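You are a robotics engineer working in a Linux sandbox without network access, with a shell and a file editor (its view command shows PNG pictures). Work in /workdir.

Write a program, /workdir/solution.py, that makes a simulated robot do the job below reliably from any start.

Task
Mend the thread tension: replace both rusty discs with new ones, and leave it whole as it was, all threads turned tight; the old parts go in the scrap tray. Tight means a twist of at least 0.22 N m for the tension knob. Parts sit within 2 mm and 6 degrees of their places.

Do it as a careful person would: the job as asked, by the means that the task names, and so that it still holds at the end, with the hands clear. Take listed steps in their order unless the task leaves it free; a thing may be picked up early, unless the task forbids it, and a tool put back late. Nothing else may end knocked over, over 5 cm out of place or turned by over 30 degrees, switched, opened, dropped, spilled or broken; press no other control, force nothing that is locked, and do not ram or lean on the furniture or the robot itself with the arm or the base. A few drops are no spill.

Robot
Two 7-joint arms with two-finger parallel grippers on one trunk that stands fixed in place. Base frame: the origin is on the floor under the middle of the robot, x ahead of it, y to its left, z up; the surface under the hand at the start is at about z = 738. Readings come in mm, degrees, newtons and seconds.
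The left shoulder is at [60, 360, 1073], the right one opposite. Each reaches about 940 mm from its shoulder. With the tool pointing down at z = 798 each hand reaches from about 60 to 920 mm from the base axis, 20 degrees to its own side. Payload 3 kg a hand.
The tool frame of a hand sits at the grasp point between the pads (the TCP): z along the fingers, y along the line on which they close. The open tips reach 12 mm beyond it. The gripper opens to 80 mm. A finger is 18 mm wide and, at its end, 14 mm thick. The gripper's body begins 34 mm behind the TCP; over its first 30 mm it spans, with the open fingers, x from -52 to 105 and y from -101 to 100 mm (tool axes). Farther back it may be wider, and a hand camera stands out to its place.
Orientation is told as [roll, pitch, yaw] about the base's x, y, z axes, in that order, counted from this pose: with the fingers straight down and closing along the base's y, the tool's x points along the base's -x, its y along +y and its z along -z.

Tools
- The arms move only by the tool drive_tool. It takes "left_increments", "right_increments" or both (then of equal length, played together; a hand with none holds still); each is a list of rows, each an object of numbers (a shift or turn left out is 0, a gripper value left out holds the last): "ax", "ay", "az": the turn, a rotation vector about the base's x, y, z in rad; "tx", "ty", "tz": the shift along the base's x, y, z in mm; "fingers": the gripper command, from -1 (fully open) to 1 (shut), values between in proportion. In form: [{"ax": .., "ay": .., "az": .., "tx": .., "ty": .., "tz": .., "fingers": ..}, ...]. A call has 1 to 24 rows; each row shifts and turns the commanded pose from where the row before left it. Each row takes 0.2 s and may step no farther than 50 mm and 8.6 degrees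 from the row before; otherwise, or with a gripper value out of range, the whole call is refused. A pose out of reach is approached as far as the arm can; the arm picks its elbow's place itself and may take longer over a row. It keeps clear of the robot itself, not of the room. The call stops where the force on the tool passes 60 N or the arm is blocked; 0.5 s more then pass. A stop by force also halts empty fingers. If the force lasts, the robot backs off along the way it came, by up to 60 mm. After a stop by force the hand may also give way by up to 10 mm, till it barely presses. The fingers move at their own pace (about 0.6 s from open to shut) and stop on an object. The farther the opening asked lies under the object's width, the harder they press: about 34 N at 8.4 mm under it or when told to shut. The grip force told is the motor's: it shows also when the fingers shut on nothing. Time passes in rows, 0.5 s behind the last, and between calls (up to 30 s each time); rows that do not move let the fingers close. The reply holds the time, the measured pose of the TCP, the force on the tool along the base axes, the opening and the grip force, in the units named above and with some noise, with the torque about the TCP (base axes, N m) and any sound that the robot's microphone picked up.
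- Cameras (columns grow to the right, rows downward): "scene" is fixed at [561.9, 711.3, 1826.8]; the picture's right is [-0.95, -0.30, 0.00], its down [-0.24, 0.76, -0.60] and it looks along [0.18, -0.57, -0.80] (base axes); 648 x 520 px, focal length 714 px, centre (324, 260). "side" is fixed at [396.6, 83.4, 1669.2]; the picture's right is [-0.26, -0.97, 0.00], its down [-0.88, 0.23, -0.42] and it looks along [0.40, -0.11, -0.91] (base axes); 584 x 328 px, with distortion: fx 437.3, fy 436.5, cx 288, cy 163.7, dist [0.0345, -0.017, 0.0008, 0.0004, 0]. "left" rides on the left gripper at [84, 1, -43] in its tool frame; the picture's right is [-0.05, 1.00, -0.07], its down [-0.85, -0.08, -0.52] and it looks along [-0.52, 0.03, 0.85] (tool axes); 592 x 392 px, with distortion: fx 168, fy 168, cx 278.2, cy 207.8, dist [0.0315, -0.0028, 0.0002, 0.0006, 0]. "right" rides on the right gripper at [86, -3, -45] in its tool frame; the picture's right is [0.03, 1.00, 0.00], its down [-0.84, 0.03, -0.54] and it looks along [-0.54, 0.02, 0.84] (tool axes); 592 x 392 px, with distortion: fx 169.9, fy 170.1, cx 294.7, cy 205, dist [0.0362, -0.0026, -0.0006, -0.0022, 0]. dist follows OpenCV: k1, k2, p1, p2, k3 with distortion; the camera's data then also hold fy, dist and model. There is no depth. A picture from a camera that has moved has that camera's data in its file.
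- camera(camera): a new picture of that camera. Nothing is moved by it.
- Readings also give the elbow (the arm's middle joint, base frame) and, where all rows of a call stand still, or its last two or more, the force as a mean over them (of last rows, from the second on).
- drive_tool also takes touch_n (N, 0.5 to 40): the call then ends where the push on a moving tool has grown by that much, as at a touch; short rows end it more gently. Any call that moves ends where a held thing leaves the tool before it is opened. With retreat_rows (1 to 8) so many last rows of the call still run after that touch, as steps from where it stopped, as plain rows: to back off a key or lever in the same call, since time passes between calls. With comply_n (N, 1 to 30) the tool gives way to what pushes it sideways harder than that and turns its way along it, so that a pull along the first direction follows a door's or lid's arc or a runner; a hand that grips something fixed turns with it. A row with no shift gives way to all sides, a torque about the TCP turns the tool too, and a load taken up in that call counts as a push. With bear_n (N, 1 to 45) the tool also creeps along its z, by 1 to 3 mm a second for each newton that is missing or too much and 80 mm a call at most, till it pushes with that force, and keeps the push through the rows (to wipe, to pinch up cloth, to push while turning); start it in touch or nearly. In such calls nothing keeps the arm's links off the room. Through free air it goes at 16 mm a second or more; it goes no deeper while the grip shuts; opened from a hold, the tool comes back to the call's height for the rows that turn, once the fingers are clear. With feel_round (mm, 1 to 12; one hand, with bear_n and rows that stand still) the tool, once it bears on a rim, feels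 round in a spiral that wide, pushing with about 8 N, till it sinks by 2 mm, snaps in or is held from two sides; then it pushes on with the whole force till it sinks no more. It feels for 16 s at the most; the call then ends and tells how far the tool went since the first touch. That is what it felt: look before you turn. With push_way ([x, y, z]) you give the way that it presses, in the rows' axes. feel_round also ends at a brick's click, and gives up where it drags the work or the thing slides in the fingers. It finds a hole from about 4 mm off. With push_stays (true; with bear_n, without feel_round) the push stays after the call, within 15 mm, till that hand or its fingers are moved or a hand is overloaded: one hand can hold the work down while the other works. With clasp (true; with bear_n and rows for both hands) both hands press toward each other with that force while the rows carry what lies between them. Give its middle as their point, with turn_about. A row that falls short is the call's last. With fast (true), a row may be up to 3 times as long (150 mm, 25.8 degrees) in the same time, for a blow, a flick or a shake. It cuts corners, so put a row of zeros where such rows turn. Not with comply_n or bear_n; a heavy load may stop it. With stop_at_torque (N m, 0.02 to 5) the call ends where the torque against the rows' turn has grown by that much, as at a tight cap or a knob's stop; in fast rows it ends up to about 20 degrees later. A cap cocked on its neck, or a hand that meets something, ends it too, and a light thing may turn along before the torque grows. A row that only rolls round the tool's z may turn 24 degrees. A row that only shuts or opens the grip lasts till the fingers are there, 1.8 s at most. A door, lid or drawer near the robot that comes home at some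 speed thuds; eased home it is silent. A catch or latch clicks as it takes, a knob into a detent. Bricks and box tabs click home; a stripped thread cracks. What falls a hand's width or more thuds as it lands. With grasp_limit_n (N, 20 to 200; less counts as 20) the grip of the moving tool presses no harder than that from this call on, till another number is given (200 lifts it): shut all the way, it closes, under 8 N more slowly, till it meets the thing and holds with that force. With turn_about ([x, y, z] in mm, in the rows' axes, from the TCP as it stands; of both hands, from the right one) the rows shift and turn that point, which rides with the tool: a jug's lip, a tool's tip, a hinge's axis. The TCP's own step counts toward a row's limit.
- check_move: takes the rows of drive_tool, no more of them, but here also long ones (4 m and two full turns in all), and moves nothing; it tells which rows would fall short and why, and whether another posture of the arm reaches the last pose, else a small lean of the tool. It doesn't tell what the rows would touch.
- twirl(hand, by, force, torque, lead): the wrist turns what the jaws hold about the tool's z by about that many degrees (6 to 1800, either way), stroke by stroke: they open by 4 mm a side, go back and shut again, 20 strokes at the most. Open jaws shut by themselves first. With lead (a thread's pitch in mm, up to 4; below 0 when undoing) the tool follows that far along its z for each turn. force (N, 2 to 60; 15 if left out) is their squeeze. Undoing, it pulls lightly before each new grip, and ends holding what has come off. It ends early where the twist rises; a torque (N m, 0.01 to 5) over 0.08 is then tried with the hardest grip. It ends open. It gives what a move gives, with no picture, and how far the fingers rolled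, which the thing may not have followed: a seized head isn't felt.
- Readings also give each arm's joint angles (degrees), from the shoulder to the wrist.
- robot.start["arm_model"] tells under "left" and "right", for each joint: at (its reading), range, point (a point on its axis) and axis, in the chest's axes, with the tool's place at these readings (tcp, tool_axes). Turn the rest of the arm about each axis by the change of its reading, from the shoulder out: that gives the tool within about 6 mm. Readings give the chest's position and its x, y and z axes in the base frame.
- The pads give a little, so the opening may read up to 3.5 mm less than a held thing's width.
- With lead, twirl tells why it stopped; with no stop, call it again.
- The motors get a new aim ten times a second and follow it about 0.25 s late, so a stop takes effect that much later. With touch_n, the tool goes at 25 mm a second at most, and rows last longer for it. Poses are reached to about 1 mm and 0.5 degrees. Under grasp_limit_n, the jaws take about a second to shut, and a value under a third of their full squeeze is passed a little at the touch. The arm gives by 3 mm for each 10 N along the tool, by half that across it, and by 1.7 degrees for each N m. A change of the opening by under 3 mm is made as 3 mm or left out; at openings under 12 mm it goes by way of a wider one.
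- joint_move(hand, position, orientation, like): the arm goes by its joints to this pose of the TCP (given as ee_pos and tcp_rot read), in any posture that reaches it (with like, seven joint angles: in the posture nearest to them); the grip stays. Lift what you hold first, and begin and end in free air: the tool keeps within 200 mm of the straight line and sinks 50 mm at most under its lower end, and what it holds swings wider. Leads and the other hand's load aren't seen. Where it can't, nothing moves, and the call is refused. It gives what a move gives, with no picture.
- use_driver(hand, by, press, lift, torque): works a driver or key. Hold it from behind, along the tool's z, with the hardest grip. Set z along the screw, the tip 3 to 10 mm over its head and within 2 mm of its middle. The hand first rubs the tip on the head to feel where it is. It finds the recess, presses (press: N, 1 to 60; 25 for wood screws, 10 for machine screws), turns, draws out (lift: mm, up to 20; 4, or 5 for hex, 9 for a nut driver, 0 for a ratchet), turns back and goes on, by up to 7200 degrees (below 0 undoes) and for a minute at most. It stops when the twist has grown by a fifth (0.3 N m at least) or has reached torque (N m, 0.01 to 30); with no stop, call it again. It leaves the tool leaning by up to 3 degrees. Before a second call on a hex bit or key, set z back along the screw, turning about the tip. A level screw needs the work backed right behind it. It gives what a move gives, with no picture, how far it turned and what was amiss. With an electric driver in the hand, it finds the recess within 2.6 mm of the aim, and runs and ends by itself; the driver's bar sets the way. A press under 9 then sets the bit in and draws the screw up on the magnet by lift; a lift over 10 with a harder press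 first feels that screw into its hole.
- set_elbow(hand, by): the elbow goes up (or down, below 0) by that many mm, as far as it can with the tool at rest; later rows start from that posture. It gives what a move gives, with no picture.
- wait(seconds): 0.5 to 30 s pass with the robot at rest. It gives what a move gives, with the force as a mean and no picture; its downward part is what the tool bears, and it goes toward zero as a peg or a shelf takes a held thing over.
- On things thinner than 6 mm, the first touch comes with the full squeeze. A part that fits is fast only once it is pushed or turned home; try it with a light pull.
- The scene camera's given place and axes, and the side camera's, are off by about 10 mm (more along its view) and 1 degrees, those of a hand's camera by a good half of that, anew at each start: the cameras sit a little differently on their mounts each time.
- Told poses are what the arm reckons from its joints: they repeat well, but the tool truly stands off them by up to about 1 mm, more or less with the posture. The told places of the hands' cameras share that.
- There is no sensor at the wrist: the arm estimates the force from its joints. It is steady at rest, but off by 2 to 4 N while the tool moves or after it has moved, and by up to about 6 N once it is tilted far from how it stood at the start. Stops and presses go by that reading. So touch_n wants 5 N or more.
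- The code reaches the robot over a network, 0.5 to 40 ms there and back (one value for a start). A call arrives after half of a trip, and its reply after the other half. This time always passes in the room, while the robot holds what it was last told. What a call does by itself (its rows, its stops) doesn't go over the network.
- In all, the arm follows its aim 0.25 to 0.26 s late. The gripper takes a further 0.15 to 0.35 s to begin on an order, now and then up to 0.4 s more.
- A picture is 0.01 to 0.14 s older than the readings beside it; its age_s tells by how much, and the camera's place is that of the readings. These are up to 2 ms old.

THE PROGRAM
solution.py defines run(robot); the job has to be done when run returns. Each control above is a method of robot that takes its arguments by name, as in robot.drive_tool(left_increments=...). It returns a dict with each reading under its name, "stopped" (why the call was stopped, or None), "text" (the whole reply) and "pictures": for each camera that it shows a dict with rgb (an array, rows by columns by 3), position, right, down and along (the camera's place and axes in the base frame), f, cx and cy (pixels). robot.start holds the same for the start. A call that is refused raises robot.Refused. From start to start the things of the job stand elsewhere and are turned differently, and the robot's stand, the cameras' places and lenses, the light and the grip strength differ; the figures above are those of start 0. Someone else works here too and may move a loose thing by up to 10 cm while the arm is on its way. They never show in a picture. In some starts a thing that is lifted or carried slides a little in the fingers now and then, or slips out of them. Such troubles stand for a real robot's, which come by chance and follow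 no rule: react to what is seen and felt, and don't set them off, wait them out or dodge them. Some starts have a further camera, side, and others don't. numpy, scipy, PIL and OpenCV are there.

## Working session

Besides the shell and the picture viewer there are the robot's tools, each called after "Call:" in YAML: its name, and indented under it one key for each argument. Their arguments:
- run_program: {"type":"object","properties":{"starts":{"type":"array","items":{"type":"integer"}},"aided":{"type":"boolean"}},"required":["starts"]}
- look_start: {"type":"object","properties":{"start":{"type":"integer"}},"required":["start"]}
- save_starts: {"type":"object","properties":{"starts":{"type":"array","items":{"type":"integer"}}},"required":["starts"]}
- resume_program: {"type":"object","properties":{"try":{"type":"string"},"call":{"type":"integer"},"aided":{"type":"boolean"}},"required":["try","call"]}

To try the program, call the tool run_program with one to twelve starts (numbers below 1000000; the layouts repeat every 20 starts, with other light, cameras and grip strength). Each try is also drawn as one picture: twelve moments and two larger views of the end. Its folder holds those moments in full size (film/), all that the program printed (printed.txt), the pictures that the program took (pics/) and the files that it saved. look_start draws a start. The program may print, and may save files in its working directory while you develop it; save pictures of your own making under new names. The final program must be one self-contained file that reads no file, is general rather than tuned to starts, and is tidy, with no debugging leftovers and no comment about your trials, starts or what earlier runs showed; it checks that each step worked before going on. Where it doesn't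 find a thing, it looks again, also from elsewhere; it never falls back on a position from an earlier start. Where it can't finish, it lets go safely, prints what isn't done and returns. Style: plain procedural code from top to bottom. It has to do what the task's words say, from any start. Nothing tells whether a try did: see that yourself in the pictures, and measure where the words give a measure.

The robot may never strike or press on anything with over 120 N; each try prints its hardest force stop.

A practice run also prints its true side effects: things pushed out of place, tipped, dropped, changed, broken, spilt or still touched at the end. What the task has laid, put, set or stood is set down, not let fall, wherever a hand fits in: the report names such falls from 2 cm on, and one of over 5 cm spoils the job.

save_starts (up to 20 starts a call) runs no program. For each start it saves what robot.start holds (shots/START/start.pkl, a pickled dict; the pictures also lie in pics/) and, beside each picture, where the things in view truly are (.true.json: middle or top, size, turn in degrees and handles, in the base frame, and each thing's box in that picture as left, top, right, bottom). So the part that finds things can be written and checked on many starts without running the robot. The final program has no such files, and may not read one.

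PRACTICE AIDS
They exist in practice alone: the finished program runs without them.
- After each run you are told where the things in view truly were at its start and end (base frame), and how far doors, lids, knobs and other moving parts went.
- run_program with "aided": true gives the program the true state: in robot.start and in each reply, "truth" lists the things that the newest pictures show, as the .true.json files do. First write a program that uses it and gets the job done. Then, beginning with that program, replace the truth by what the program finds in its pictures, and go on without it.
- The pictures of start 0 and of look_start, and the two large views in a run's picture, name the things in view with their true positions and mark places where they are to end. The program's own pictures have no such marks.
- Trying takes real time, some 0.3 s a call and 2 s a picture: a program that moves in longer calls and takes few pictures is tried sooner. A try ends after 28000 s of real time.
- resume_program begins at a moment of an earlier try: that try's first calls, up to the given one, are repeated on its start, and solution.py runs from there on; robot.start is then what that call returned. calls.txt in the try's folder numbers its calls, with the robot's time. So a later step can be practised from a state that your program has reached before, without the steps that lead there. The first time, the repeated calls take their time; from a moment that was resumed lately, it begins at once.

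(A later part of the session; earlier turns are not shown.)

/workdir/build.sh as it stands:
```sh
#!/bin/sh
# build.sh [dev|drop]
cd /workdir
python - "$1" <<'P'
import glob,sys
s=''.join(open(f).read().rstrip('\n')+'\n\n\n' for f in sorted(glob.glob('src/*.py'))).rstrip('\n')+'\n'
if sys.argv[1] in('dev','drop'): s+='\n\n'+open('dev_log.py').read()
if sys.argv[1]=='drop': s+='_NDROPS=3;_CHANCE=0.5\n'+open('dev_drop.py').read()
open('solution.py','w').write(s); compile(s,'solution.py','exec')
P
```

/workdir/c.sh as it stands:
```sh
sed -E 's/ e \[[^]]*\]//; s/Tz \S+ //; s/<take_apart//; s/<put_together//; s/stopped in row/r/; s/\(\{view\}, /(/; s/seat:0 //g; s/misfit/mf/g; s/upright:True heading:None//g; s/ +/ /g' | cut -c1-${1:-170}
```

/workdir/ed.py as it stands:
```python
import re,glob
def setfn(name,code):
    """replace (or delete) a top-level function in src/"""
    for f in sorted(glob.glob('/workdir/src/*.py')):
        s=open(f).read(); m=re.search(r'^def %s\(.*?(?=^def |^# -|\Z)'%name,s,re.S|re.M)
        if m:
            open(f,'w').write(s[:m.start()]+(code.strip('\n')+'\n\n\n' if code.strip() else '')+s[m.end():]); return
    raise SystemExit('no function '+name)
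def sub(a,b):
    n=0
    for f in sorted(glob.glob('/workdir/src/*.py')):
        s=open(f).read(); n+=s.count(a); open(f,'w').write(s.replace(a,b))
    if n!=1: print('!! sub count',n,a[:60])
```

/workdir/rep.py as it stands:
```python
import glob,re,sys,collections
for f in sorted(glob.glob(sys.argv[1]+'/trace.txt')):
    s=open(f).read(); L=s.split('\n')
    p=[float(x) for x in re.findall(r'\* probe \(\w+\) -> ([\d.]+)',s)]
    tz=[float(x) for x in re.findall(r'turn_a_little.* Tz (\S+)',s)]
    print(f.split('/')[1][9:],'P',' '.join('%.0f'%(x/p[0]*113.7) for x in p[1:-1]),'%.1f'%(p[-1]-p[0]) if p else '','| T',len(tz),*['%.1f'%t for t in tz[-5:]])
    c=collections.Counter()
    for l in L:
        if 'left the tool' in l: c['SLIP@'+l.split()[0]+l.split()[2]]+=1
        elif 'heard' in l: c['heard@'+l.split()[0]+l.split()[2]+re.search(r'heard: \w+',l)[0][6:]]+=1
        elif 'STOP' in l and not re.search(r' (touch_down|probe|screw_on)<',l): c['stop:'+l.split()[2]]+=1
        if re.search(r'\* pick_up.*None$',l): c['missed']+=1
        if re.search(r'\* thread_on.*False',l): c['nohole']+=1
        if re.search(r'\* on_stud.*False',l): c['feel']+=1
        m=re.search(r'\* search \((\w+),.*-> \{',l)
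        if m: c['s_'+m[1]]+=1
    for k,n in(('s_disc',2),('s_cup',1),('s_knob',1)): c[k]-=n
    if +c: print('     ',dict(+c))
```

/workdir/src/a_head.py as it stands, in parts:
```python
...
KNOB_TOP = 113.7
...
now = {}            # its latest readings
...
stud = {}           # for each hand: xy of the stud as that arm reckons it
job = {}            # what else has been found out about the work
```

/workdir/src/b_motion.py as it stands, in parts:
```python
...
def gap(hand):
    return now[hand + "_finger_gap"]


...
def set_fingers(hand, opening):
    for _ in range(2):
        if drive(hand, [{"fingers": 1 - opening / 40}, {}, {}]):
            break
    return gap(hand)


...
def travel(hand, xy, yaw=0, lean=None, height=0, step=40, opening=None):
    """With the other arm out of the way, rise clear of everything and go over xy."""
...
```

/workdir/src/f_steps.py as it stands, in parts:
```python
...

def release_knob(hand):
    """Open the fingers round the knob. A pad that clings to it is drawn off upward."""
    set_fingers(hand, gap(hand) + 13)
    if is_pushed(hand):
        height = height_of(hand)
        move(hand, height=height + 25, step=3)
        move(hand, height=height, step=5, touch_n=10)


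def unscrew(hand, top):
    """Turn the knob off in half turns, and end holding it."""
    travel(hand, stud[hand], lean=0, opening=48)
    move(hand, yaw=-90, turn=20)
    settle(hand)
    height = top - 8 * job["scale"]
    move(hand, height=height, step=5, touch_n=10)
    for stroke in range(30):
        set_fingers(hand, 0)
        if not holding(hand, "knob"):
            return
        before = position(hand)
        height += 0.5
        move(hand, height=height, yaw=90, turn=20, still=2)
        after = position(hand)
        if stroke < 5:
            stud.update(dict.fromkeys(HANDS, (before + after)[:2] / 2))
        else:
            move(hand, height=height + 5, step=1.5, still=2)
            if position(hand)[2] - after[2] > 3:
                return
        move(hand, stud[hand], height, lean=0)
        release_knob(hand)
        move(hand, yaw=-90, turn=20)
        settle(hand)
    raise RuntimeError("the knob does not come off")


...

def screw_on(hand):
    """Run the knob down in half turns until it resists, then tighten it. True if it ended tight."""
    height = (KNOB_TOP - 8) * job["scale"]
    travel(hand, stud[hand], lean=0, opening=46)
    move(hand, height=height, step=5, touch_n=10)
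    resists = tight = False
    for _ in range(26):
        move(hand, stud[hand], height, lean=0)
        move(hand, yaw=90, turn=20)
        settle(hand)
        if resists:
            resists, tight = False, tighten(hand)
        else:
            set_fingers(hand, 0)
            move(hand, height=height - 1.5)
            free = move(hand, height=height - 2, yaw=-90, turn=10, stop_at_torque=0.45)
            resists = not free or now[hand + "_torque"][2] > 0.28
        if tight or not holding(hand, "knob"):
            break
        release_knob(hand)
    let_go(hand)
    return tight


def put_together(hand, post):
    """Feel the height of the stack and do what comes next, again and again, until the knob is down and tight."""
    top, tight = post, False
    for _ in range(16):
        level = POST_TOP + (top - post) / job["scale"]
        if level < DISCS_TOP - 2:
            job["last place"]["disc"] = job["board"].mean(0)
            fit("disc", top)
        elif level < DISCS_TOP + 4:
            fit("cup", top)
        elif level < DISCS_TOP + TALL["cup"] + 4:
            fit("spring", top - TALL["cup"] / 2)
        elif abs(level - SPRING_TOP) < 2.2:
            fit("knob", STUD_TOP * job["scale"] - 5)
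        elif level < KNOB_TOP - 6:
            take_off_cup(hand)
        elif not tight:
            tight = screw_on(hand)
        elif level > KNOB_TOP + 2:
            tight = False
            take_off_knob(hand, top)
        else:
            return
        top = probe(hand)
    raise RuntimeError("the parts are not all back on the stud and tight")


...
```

```bash
cd /workdir; python rep.py "$(ls -d runs/* | tail -1 | cut -c1-8)*"
```

```text
76 P 92 64 56 60 64 92 119 -0.1 | T 15 0.4 0.5 0.4 0.8 1.0
      {'stop:fit<put_together': 1}
78 P 91 63 55 59 63 91 118 -1.7 | T 14 0.2 0.2 0.5 0.6 0.8
      {'feel': 1, 'stop:thread_on<fit<put_together': 1, 'stop:fit<put_together': 1}
81 P 91 63 56 60 63 91 118 -1.3 | T 14 0.4 0.6 0.6 0.8 1.0
      {'stop:fit<put_together': 1}
82 P 91 63 56 60 63 91 118 -0.7 | T 20 0.5 0.4 0.6 0.4 1.0
      {'stop:fit<put_together': 3}
83 P 92 64 56 60 64 92 119 0.0 | T 13 0.5 0.5 0.5 0.7 0.8
      {'stop:fit<put_together': 1, 'stop:release_knob<screw_on<put_together': 1}
84 P 91 63 56 59 63 91 91 118 -1.6 | T 11 0.2 0.4 0.6 0.8 0.7
      {'stop:fit<put_together': 1, 's_knob': 3, 'SLIP@468.2travel<carry<fit': 1, 'missed': 1}
85 P 91 63 63 56 60 63 91 118 -0.8 | T 30 0.4 0.3 0.2 0.3 0.3
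      {'SLIP@243.6lift_off<take_off_discs<take_apart': 1, 'feel': 1, 'stop:thread_on<fit<put_together': 1, 'stop:fit<put_together': 2}
86 P 92 63 56 60 63 91 118 -0.6 | T 18 0.7 0.6 0.6 0.7 0.7
      {'stop:fit<put_together': 1}
87 P 91 91 63 56 60 63 92 91 118 -0.7 | T 30 0.5 0.4 0.2 0.1 0.2
      {'SLIP@206.8set_fingers<set_aside<take_off_cup': 1, 's_knob': 1, 'SLIP@518.7travel<carry<fit': 1}
88 P 92 64 57 60 64 92 119 0.0 | T 14 0.5 0.5 0.5 0.8 0.8
89 P 91 63 56 60 63 91 119 -1.3 | T 12 0.4 0.4 0.3 0.7 0.7
      {'stop:fit<put_together': 1}
90 P 91 63 56 60 63 91 117 -1.5 | T 30 0.5 0.5 0.3 0.3 0.2
```

```bash
cd /workdir; grep -B4 -A5 'release_knob<screw_on.*STOP' runs/026_start83/trace.txt | sh c.sh 170; echo; awk '$1>=462 && $1<=580' runs/026_start84/trace.txt | grep -vE 'settle|# pic|park|find_parts' | sh c.sh 150 | head -60
```

```text
577.8 l screw_on 1 [728.5 58.9 117.6] [0.3, 0.1, 89.6] F [-1.6, -0.2, 3.7] g 30.9
581.9 l screw_on 18 [728.3 58.3 116.8] [0.5, 0.1, -90.4] F [-1.8, 0.2, 1.7] g 30.7
583.5 l set_fingers<release_knob<screw_on 3 [722.9 58.3 116.5] [0.8, 0.1, -90.7] F [-18.7, 3.9, 6.0] g 41.4
585.8 l release_knob<screw_on 9 [721.7 58.4 117.4] [-1.0, 0.1, -90.7] F [-1.6, -6.2, -36.7] g 43.5
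587.1 l release_knob<screw_on 5 [721.9 58.4 116.9] [0.1, 0.1, -90.8] F [-2.6, 0.8, -0.3] g 43.4 STOP r 4 (left hand): the force on the tool changed by as much
587.9 l screw_on 1 [723.2 58.3 117. ] [0.1, 0.1, -90.8] F [-19.2, 4.9, 3.9] g 41.3
590.2 l screw_on 9 [733.7 58.8 117.4] [-0.1, 0.1, 89.4] F [18.5, -5.7, -3.7] g 41.4
591.7 l set_fingers<screw_on 3 [728.3 58.9 117.4] [0.2, 0.0, 89.2] F [-5.0, 1.3, 1.8] g 31.0
592.5 l screw_on 1 [728.3 58.9 117.4] [0.1, 0.0, 89.3] F [4.5, 1.4, -0.9] g 31.0
596.6 l screw_on 18 [728.2 58.4 117. ] [0.1, 0.0, -90.8] F [2.4, -3.7, -0.1] g 31.0

462.1 r pick_up<fetch<fit 1 [603.6 -15.2 16.9] [0.0, -0.2, 0.0] F [-0.1, -0.6, -0.5] g 43.0
464.1 r set_fingers<pick_up<fetch 3 [603.6 -15.3 16.9] [0.0, -0.2, 0.0] F [-0.1, -0.5, -0.4] g 27.9
465.4 r lift_off<pick_up<fetch 4 [603.9 -14.8 37.2] [0.0, -0.2, 0.0] F [0.7, -0.1, 0.6] g 27.9
465.4 * lift_off (right, 36.90) -> True
465.4 * pick_up (right, knob, {xy:[603.6 -14.9] mf:0.29 }, 0, 0) -> [ -0. 0. -16.9]
465.4 * fetch (knob, {left:90 right:0}) -> (right, [ -0. 0. -16.9])
467.1 r travel<carry<fit 6 [603.3 -14.8 151. ] [0.0, -0.2, 0.0] F [-0.6, 0.6, -0.8] g 27.9
468.2 r travel<carry<fit 10 [659.7 -40.4 151. ] [-0.1, 0.1, 0.0] F [-0.2, -0.1, 1.2] g 0.0 heard: thud STOP r 4 (right hand): the held thing left the 
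469.7 r set_fingers<let_go<lift_off 3 [659.6 -40.2 151.1] [-0.1, 0.0, 0.0] F [0.0, -0.4, 0.8] g 32.0
470.4 r let_go<lift_off<fit 1 [659.6 -40.2 151. ] [-0.1, 0.0, 0.0] F [0.0, -0.4, 0.8] g 32.0
470.4 * lift_off (right, 150.80) -> False
472.3 r travel<probe 7 [785.1 -95.8 151.1] [0.0, -29.8, -0.1] F [1.7, -0.7, -0.1] g 13.0
477.7 r touch_down<probe 24 [784.9 -95.9 108.4] [0.0, -29.7, -0.1] F [2.5, -0.9, 1.6] g 13.0 STOP r 24 (right hand): the force on the tool changed by 
478.4 r touch_down<probe 1 [785.1 -96.2 115.3] [0.0, -29.7, -0.1] F [1.8, -1.3, -0.6] g 13.0
480.2 r touch_down<probe 24 [785.8 -95.4 108.5] [0.0, -29.7, -0.1] F [1.9, -1.1, 0.7] g 13.0 STOP r 7 (right hand): the force on the tool changed by a
481.4 r probe 3 [785.6 -95.9 150.5] [0.0, -29.7, -0.1] F [1.7, 0.7, 0.0] g 13.0
481.4 * probe (right) -> 93.50
483.5 r travel<search<fetch 8 [628.9 -41. 150.3] [-0.1, 0.2, 0.0] F [0.0, -1.3, 1.3] g 59.9
484.2 * search (knob, ()) -> {xy:[627.5 -33.2] mf:0.46 }
485.8 r travel<look_closely<fetch 5 [694.6 -33.6 150.4] [-0.1, 0.2, 0.1] F [0.8, -0.1, 0.7] g 42.9
486.9 r look_closely<fetch<fit 3 [694.7 -33.2 104.5] [-0.1, 0.0, 0.1] F [0.3, 0.0, 1.7] g 42.9
486.9 * plan_grip (right, {view}, knob, {xy:[624.8 -34. ] mf:0.57 upright:False heading:-160}, ()) -> 20
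488.4 r pick_up<fetch<fit 4 [622.5 -34.5 105.5] [0.0, -17.2, 20.1] F [1.5, -1.0, -0.6] g 42.9
489.3 r pick_up<fetch<fit 2 [622.3 -35. 52.1] [0.0, -17.2, 20.1] F [1.3, -0.8, 1.8] g 42.9
491.1 r pick_up<fetch<fit 6 [622.5 -35. 22. ] [-0.1, -17.1, 20.1] F [1.0, 0.2, 0.6] g 42.9
492.9 r touch_down<pick_up<fetch 11 [622.4 -34.9 14. ] [0.0, -17.1, 20.1] F [0.9, -1.6, 0.9] g 42.9 STOP r 7 (right hand): the force on the tool chang
493.6 r touch_down<pick_up<fetch 1 [622.2 -35. 20.8] [-0.1, -17.1, 20.1] F [1.5, -1.2, -1.4] g 42.9
495.4 r touch_down<pick_up<fetch 11 [622.5 -34.9 14.1] [0.0, -17.1, 20.1] F [2.7, -0.9, 0.3] g 42.9 STOP r 6 (right hand): the force on the tool chang
496.1 r pick_up<fetch<fit 1 [622.7 -35. 18.7] [-0.1, -17.1, 20.1] F [1.9, -1.0, -1.2] g 42.9
497.6 r set_fingers<pick_up<fetch 3 [622.7 -34.8 19.1] [-0.1, -17.1, 20.1] F [1.9, -1.0, -1.0] g 28.5
498.9 r lift_off<pick_up<fetch 4 [622.3 -34.9 38.9] [-0.1, -17.1, 20.1] F [0.8, -1.3, -0.4] g 28.5
498.9 * lift_off (right, 39.10) -> True
498.9 * pick_up (right, knob, {xy:[624.8 -34. ] mf:0.57 upright:False heading:-160}, 20, 17) -> [ 2.3 0. -19.1]
500.0 r set_fingers<set_aside<tip_over 3 [622.3 -34.8 38.8] [-0.1, -17.1, 20.1] F [0.8, -1.3, -0.4] g 28.5
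500.0 * free_spot ([605.2 -16. ], 60) -> [565. 10.]
501.8 r travel<carry<set_aside 6 [622.1 -35.4 150.7] [-0.1, -17.0, 20.1] F [1.9, 0.1, -0.8] g 28.5
503.8 r travel<carry<set_aside 4 [565.1 9.1 149.8] [0.0, -0.2, -0.2] F [-0.1, 0.7, 1.5] g 28.5
504.5 * free_spot ([565. 10.], 55) -> [565. 10.]
508.1 r travel<carry<set_aside 11 [564.8 10.7 150.3] [0.4, 50.0, -69.5] F [-1.7, -0.8, 0.4] g 28.5
509.6 r set_down<set_aside<tip_over 5 [564.7 10.3 55. ] [0.5, 50.1, -69.5] F [-1.6, 0.2, 1.2] g 28.5
514.1 r touch_down<set_down<set_aside 24 [564.7 11. 20.9] [0.4, 50.0, -69.5] F [-1.0, -0.4, 0.7] g 28.3 STOP r 20 (right hand): the force on the tool 
514.8 r touch_down<set_down<set_aside 1 [564.4 11. 27.4] [0.4, 50.0, -69.5] F [-1.4, -0.8, -0.5] g 28.3
516.6 r touch_down<set_down<set_aside 14 [564.9 10.9 20.8] [0.4, 50.0, -69.5] F [-1.7, -0.1, 1.4] g 28.3 STOP r 6 (right hand): the force on the tool 
517.9 r set_fingers<let_go<set_down 3 [564.9 10.9 20.8] [0.4, 50.0, -69.5] F [-1.7, -0.1, 1.7] g 40.4
519.8 r let_go<set_down<set_aside 7 [564.2 10.8 150.5] [0.4, 49.9, -69.5] F [-0.9, -0.4, 0.1] g 40.4
519.8 * set_aside (right, knob, -70, -50) -> None
523.8 r travel<search<fetch 14 [536. 10. 150.5] [0.0, 0.3, 0.2] F [0.8, 0.0, 0.7] g 60.5
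524.5 * search (knob, ()) -> {xy:[568.9 8.4] mf:0.66 }
526.3 r travel<look_closely<fetch 6 [635.2 7.7 150.4] [0.0, -0.2, 0.2] F [0.2, -0.3, 0.8] g 43.4
528.2 r look_closely<fetch<fit 3 [636. 8.4 105.1] [0.0, -0.2, 0.2] F [-0.1, 0.1, 0.9] g 43.4
528.2 * plan_grip (right, {view}, knob, {xy:[569.8 8.1] mf:0.30 }, ()) -> 0
529.2 r pick_up<fetch<fit 2 [568.9 7.9 104.8] [0.1, -0.3, 0.2] F [0.9, -1.0, 1.2] g 43.4
530.1 r pick_up<fetch<fit 2 [570.2 8.3 52.4] [0.0, -0.2, 0.2] F [0.4, -0.3, 2.0] g 43.4
531.8 r pick_up<fetch<fit 6 [570.1 7.9 22.9] [0.0, -0.2, 0.2] F [-0.1, -0.2, 2.4] g 43.4
534.0 r touch_down<pick_up<fetch 11 [570. 8.2 12.1] [0.0, -0.1, 0.2] F [0.6, 0.5, 0.4] g 43.4 STOP r 8 (right hand): the force on the tool changed by 
534.7 r touch_down<pick_up<fetch 1 [569.8 8. 18.7] [0.0, -0.1, 0.2] F [0.4, 0.9, -0.3] g 43.4
536.3 r touch_down<pick_up<fetch 10 [570.3 8.3 12.3] [0.0, -0.2, 0.2] F [0.2, -0.3, 2.2] g 43.4 STOP r 6 (right hand): the force on the tool changed b
537.0 r pick_up<fetch<fit 1 [570. 8.1 17.1] [0.0, -0.1, 0.2] F [0.0, -0.2, -0.6] g 43.4
538.5 r set_fingers<pick_up<fetch 3 [569.7 8.1 16.9] [0.0, -0.1, -0.3] F [0.8, -0.2, -0.7] g 0.0
540.2 r set_fingers<let_go<pick_up 3 [569.7 8. 16.9] [0.0, -0.1, -0.3] F [0.8, -0.2, -0.7] g 32.0
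```

```bash
cd /workdir && awk '($1>=198 && $1<=210)||($1>=512 && $1<=545)' runs/026_start87/trace.txt | grep -vE 'settle|# pic|park|find_parts' | sh c.sh 170 | head -40; cat dev_drop.py
```

```text
200.3 r take_off_cup 16 [ 741. -100.3 82.1] [0.0, -0.2, 0.1] F [0.7, 0.3, 0.1] g 40.2
202.6 r set_fingers<take_off_cup 3 [ 740.9 -100.3 82.9] [0.0, -0.2, 0.1] F [0.2, -0.8, -0.5] g 27.0
206.4 r lift_off<take_off_cup 16 [ 741.2 -100.5 159.9] [0.0, -0.2, 0.1] F [1.7, 0.1, -0.4] g 17.4
206.4 * lift_off (right, 159.34) -> True
206.8 r set_fingers<set_aside<take_off_cup 3 [ 741.2 -100.4 160. ] [0.0, -0.2, 0.1] F [1.6, 0.1, -0.6] g 0.0 STOP r 1 (right hand): the held thing left the tool; the comm
207.9 r set_fingers<set_aside<take_off_cup 3 [ 741.2 -100.4 159.8] [0.0, -0.2, 0.1] F [1.7, 0.2, -0.4] g 0.0
207.9 * set_aside (right, cup) -> None
209.9 r travel<probe 7 [ 741.1 -100.3 159.7] [0.0, -30.1, 0.1] F [0.5, -2.3, -1.9] g 12.9
512.8 r touch_down<pick_up<fetch 10 [560.1 -20.7 11.8] [0.0, 0.0, -0.2] F [-0.4, -1.0, -0.4] g 45.6 STOP r 6 (right hand): the force on the tool changed by as muc
513.6 r pick_up<fetch<fit 1 [559.9 -20.4 16.6] [0.1, 0.0, -0.1] F [-0.1, -0.9, -0.2] g 45.6
515.1 r set_fingers<pick_up<fetch 3 [559.9 -20.4 16.6] [0.1, 0.0, -0.1] F [-0.1, -1.0, 0.0] g 30.9
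516.5 r lift_off<pick_up<fetch 4 [559.5 -20.4 36.9] [0.1, 0.0, -0.2] F [0.9, -0.9, -2.0] g 30.9
516.5 * lift_off (right, 36.60) -> True
516.5 * pick_up (right, knob, {xy:[560.1 -20.4] mf:0.34 }, 0, 0) -> [ 0.2 0. -16.6]
516.5 * fetch (knob, {left:90 right:0}) -> (right, [ 0.2 0. -16.6])
518.7 r travel<carry<fit 7 [559.6 -20.3 158.5] [0.1, 0.0, -0.1] F [0.3, -1.3, -0.8] g 0.0 heard: thud STOP r 7 (right hand): the held thing left the tool; the comma
520.3 r set_fingers<let_go<lift_off 3 [559.5 -20.3 158.5] [0.1, 0.0, -0.1] F [0.2, -1.2, -0.8] g 32.1
521.0 r let_go<lift_off<fit 1 [559.6 -20.6 159.8] [0.1, 0.0, -0.1] F [0.3, -1.1, -1.0] g 32.1
521.0 * lift_off (right, 159.34) -> False
523.2 r travel<probe 8 [ 741.5 -100.2 160. ] [0.0, -30.0, -0.2] F [-2.7, -3.3, -0.4] g 12.9
528.8 r touch_down<probe 24 [ 741.7 -100.3 115.3] [0.0, -30.0, -0.2] F [-0.7, -1.5, 1.4] g 12.9 STOP r 24 (right hand): the force on the tool changed by as mu
529.5 r touch_down<probe 1 [ 741.6 -100.3 122. ] [0.0, -30.0, -0.2] F [-0.3, -1.7, -1.6] g 12.9
531.4 r touch_down<probe 24 [ 741.9 -100.7 115.5] [0.0, -30.0, -0.2] F [-1.9, -1.8, -1.1] g 12.9 STOP r 7 (right hand): the force on the tool changed by as muc
532.6 r probe 3 [ 741.7 -100.4 158.7] [0.0, -29.9, -0.2] F [0.0, -3.1, -0.9] g 12.9
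532.6 * probe (right) -> 100.50
534.9 r travel<search<fetch 9 [529.2 -19.7 159.7] [0.1, 0.0, -0.1] F [0.0, 0.2, -0.5] g 60.3
534.9 * search (knob, ()) -> {xy:[560.5 -11.6] mf:0.38 }
536.8 r travel<look_closely<fetch 6 [619.1 -11.3 158.7] [0.1, 0.0, -0.1] F [-0.6, -0.8, -0.2] g 45.3
538.0 r look_closely<fetch<fit 3 [619.2 -11.5 104.6] [0.1, 0.0, -0.1] F [-0.7, -0.3, -1.0] g 45.3
538.0 * plan_grip (right, {view}, knob, {xy:[559.9 -10.9] mf:0.31 }, ()) -> 0
539.1 r pick_up<fetch<fit 2 [560.1 -10.7 104.9] [0.1, -0.2, -0.1] F [0.1, -1.3, -1.3] g 45.3
540.0 r pick_up<fetch<fit 2 [560.1 -10.8 52.3] [0.1, 0.0, -0.1] F [1.8, -0.2, -0.7] g 45.3
541.8 r pick_up<fetch<fit 6 [559.9 -10.4 22. ] [0.1, 0.0, -0.1] F [0.8, -0.2, -0.6] g 45.3
543.9 r touch_down<pick_up<fetch 11 [559.2 -10.8 11.8] [0.0, 0.0, -0.1] F [0.3, 0.1, 0.2] g 45.3 STOP r 8 (right hand): the force on the tool changed by as muc
544.6 r touch_down<pick_up<fetch 1 [559.5 -10.8 18.7] [0.1, -0.1, -0.1] F [0.1, -1.0, -0.4] g 45.3
_rng=np.random.default_rng(); _left=[_NDROPS]; _count=[None]
_lift=lift_off
def lift_off(hand,height):
    _count[0]=int(_rng.integers(3,34)) if _left[0] and gap(hand)>12 and _rng.random()<_CHANCE else None
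    return _lift(hand,height)
_drive0=drive
def drive(hand,rows,**lim):
    if _count[0] is not None and (any(r.get('fingers',1)<1 for r in rows) or 'bear_n' in lim or lim.get('touch_n')==6): _count[0]=None
    if _count[0] is not None:
        k=_count[0]
        if k<min(len(rows),20):
            _count[0]=None; _left[0]-=1; _t('* DROP left the tool',k,len(rows))
            rows=[dict(r) for r in rows[:k+2]]+[{},{},{}]; rows[k]['fingers']=1-(gap(hand)+8)/40
            _drive0(hand,rows); _drive0(hand,[{'fingers':1},{}]); return False
        _count[0]-=min(len(rows),20)
    return _drive0(hand,rows,**lim)
```

```bash
cd /workdir && cp solution.py sol_026.py; for r in 015_start20:490.3 023_start77:564.2 026_start83:583.5; do d=runs/${r%:*}; t=${r#*:}; echo $r $(grep -E "^[0-9]+ $t s" $d/calls.txt) strokes: $(grep -E ' screw_on\S* 18 ' $d/trace.txt | awk '{print $1}' | tr '\n' ' '); done; awk '$1>=486 && $1<=505' runs/015_start20/trace.txt | sh c.sh 120; cat > solution.py <<'EOF'
import numpy as np
def run(robot):
    h='left' if np.linalg.norm(robot.start['left_force'])>8 else 'right'
    def d(tag,rows,**k):
        r=robot.drive_tool(**{h+'_increments':rows},**k); print(tag,r[h+'_ee_pos'],r[h+'_tcp_rot'][2],r[h+'_force'],r[h+'_finger_gap'],r[h+'_finger_force'],(r['stopped'] or '')[:40])
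    for i in range(4): d('down',[{'tz':-2}])
    d('up',[{'tz':8}])
    d('close',[{'fingers':1},{},{}])
    d('back',[{'az':0.14}]*3)
    d('open',[{'fingers':1-43/40},{},{}])
EOF
```

```text
015_start20:490.3 296 490.3 s drive_tool strokes:
023_start77:564.2 348 564.2 s drive_tool strokes: 538.4 551.2 562.2 577.8 591.7 604.2 616.5 627.8 640.0 650.7 662.1 674.5
026_start83:583.5 348 583.5 s drive_tool strokes: 556.7 569.3 581.9 596.6 609.0 621.9 635.2 646.3 658.7 669.9 680.6 692.4 702.4
487.8 l screw_on 15 [769.8 14.8 106. ] [0.2, 0.1, -90.3] F [-0.9, 0.4, 3.0] g 28.1
488.8 l screw_on 2 [769.8 14.8 106. ] [0.3, 0.1, -90.2] F [-1.2, 0.6, 3.5] g 28.1
490.3 l set_fingers<screw_on 3 [765. 14.8 105.8] [0.4, 0.2, -90.2] F [-22.3, 8.0, 8.3] g 38.0
491.0 l screw_on 1 [765.1 14.8 105.8] [0.3, 0.2, -90.2] F [-23.4, 9.4, 6.1] g 38.0
493.5 l screw_on 9 [770. 14.7 106.5] [0.0, 0.0, 90.2] F [-0.6, -0.7, 0.9] g 40.0
495.0 l set_fingers<screw_on 3 [770.2 14.2 107.1] [0.0, 0.0, 90.2] F [-0.5, -0.9, 1.4] g 28.1
495.7 l screw_on 1 [770.3 14.1 107.1] [0.0, 0.0, 90.1] F [-1.5, -0.2, 4.7] g 28.1
499.6 l screw_on 15 [770. 15.1 106.5] [0.2, 0.3, -89.9] F [-2.2, 1.1, 3.6] g 27.8
500.5 l screw_on 2 [770. 15.1 106.5] [0.2, 0.2, -90.0] F [-2.7, 3.0, 5.4] g 27.8
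502.3 l set_fingers<screw_on 3 [770. 15.2 106.5] [0.2, 0.2, -90.1] F [0.2, -1.0, 1.2] g 40.0
503.0 l screw_on 1 [770.1 14.2 107.8] [0.2, 0.2, -90.1] F [0.4, -0.7, 0.8] g 40.0
```

```bash
cd /workdir && cp solution.py exp_a.py; cat > solution.py <<'EOF'
import numpy as np
def run(robot):
    h='left' if robot.start['left_ee_pos'][0]>600 else 'right'
    def d(rows,**k): return robot.drive_tool(**{h+'_increments':rows},**k)
    z=0
    for dz in (7,6,5,4.5,4,3.5,3,2,1,0,0,-1,-2):
        d([{'tz':dz-z}]); z=dz
        d([{'fingers':1},{},{}]); d([{'tz':-1.5}]); d([{'tz':-0.5/18,'az':-np.pi/18}]*18)
        a=d([{'fingers':1-43.7/40},{},{}])
        d([{'tz':2}]); d([{'fingers':1},{},{}]); d([{'az':np.pi/9}]*9)
        b=d([{'fingers':1-43.7/40},{},{}])
        print(dz,a[h+'_ee_pos'][2],a[h+'_tcp_rot'][2],round(np.linalg.norm(a[h+'_force'])),round(np.linalg.norm(b[h+'_force'])),end=' | ')
EOF
```

```text
(no output)
```

Call:
resume_program:
  try: "runs/026_start83"
  call: 344

```text
start 83: the program ran to its end; ended at 767 s after 117 calls; force stops 0; side effects: the hand isn't clear of tension spring; picture: runs/027_start83/film.png
truly, at the start (base frame, mm): tension disc middle [697.0, -162.0, 759.0], turned -56.0 degrees; tension disc middle [747.0, -215.0, 759.0], turned -63.0 degrees; spring cup middle [728.0, 58.0, 811.0], turned -79.0 degrees; tension spring middle [728.0, 58.0, 824.0], turned -79.0 degrees; tension knob middle [728.0, 58.0, 849.0], turned -79.0 degrees; rusty disc middle [728.0, 58.0, 800.0], turned -79.0 degrees; rusty disc middle [728.0, 58.0, 804.0], turned -79.0 degrees; scrap tray top [590.0, 205.0, 740.0], turned -74.0 degrees; scrap tray middle [590.0, 205.0, 747.0], turned -74.0 degrees; peg board middle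 [722.0, -188.0, 750.0], turned -47.0 degrees
truly, at the end (base frame, mm): tension disc middle [729.0, 58.0, 800.0], turned -54.0 degrees; tension disc middle [729.0, 58.0, 804.0], turned -63.0 degrees; spring cup middle [729.0, 58.0, 811.0], turned -78.0 degrees; tension spring middle [729.0, 58.0, 824.0], turned -78.0 degrees; tension knob middle [728.0, 58.0, 854.0], turned -167.0 degrees; rusty disc middle [593.0, 204.0, 742.0], turned -79.0 degrees; rusty disc middle [594.0, 204.0, 746.0], turned -79.0 degrees; scrap tray top [592.0, 204.0, 740.0], turned -74.0 degrees; scrap tray middle [592.0, 204.0, 747.0], turned -74.0 degrees; leaflet middle [966.0, 2.0, 873.0], turned -67.0 degrees; peg board middle [722.0, -189.0, 750.0], turned -47.0 degrees
7 858.4 -90.3 1 2 | 6 858.6 -90.2 1 1 | 5 858.0 -90.2 2 2 | 4.5 857.8 -90.3 0 1 | 4 858.0 -90.4 3 2 | 3.5 858.2 -90.2 1 1 | 3 858.2 -90.2 1 2 | 2 857.9 -90.5 1 1 | 1 857.2 -90.3 2 1 | 0 856.1 -90.2 2 2 | 0 857.1 -90.2 2 2 | -1 856.3 -90.2 2 2 | -2 856.0 -90.2 1 2 |
```

Call:
resume_program:
  try: "runs/023_start77"
  call: 344

```text
start 77: the program ran to its end; ended at 747 s after 117 calls; force stops 0; side effects: the hand isn't clear of tension knob; picture: runs/028_start77/film.png
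truly, at the start (base frame, mm): tension disc middle [674.0, -162.0, 761.0], turned 63.0 degrees; tension disc middle [633.0, -222.0, 761.0], turned 82.0 degrees; spring cup middle [672.0, -31.0, 814.0], turned -97.0 degrees; tension spring middle [672.0, -31.0, 827.0], turned -97.0 degrees; tension knob middle [672.0, -31.0, 853.0], turned -50.0 degrees; rusty disc middle [672.0, -31.0, 803.0], turned -97.0 degrees; rusty disc middle [672.0, -31.0, 807.0], turned -97.0 degrees; scrap tray top [753.0, 173.0, 742.0], turned -46.0 degrees; peg board middle [654.0, -192.0, 752.0], turned -124.0 degrees; scrap tray middle [753.0, 173.0, 750.0], turned -46.0 degrees
truly, at the end (base frame, mm): tension disc middle [672.0, -30.0, 807.0], turned 63.0 degrees; tension disc middle [672.0, -30.0, 803.0], turned 82.0 degrees; spring cup middle [672.0, -30.0, 814.0], turned -97.0 degrees; tension spring middle [672.0, -30.0, 827.0], turned -97.0 degrees; tension knob middle [672.0, -31.0, 857.0], turned 43.0 degrees; rusty disc middle [749.0, 173.0, 744.0], turned -97.0 degrees; rusty disc middle [755.0, 173.0, 748.0], turned -96.0 degrees; scrap tray top [753.0, 173.0, 742.0], turned -46.0 degrees; peg board middle [654.0, -192.0, 752.0], turned -124.0 degrees; scrap tray middle [753.0, 173.0, 750.0], turned -46.0 degrees; leaflet middle [897.0, -153.0, 869.0], turned -83.0 degrees
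7 862.5 -90.4 1 1 | 6 861.1 -90.0 0 2 | 5 862.0 -90.5 1 1 | 4.5 861.0 -90.2 1 1 | 4 861.7 -90.5 2 2 | 3.5 860.6 -89.9 3 2 | 3 861.2 -90.0 2 1 | 2 860.3 -90.1 1 1 | 1 860.2 -90.3 1 2 | 0 860.7 -90.7 1 2 | 0 861.5 -90.5 2 2 | -1 859.8 -90.2 2 1 | -2 858.9 -90.3 1 2 |
```

```bash
cd /workdir && cat > e14.py <<'EOF'
from ed import *
setfn('release_knob','')
import glob
s=open('src/f_steps.py').read(); open('src/f_steps.py','w').write(s.replace('release_knob(hand)','set_fingers(hand, gap(hand) + 13)'))
sub('def screw_on(hand):','def screw_on(hand, top):')
sub('tight = screw_on(hand)','tight = screw_on(hand, top)')
sub('''    height = (KNOB_TOP - 8) * job["scale"]
    travel(hand, stud[hand], lean=0, opening=46)''','''    height = top - 8 * job["scale"]
    travel(hand, stud[hand], lean=0, opening=46)''')
sub('''            resists = not free or now[hand + "_torque"][2] > 0.28
''','''            resists = not free or now[hand + "_torque"][2] > 0.28
            height = max(height - 0.5, (KNOB_TOP - 8) * job["scale"])
''')
EOF
python e14.py; ./build.sh dev; cat > last.sh <<'EOF'
cd /workdir; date; python rep.py "$(ls -d runs/* | tail -1 | cut -c1-8)*" | sed -E "s/'stop:fit<put_together': [0-9],? ?//; s/'stop:thread_on<fit<put_together': [0-9],? ?//" | grep -v '^ *{}$'
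EOF
```

```text
(no output)
```

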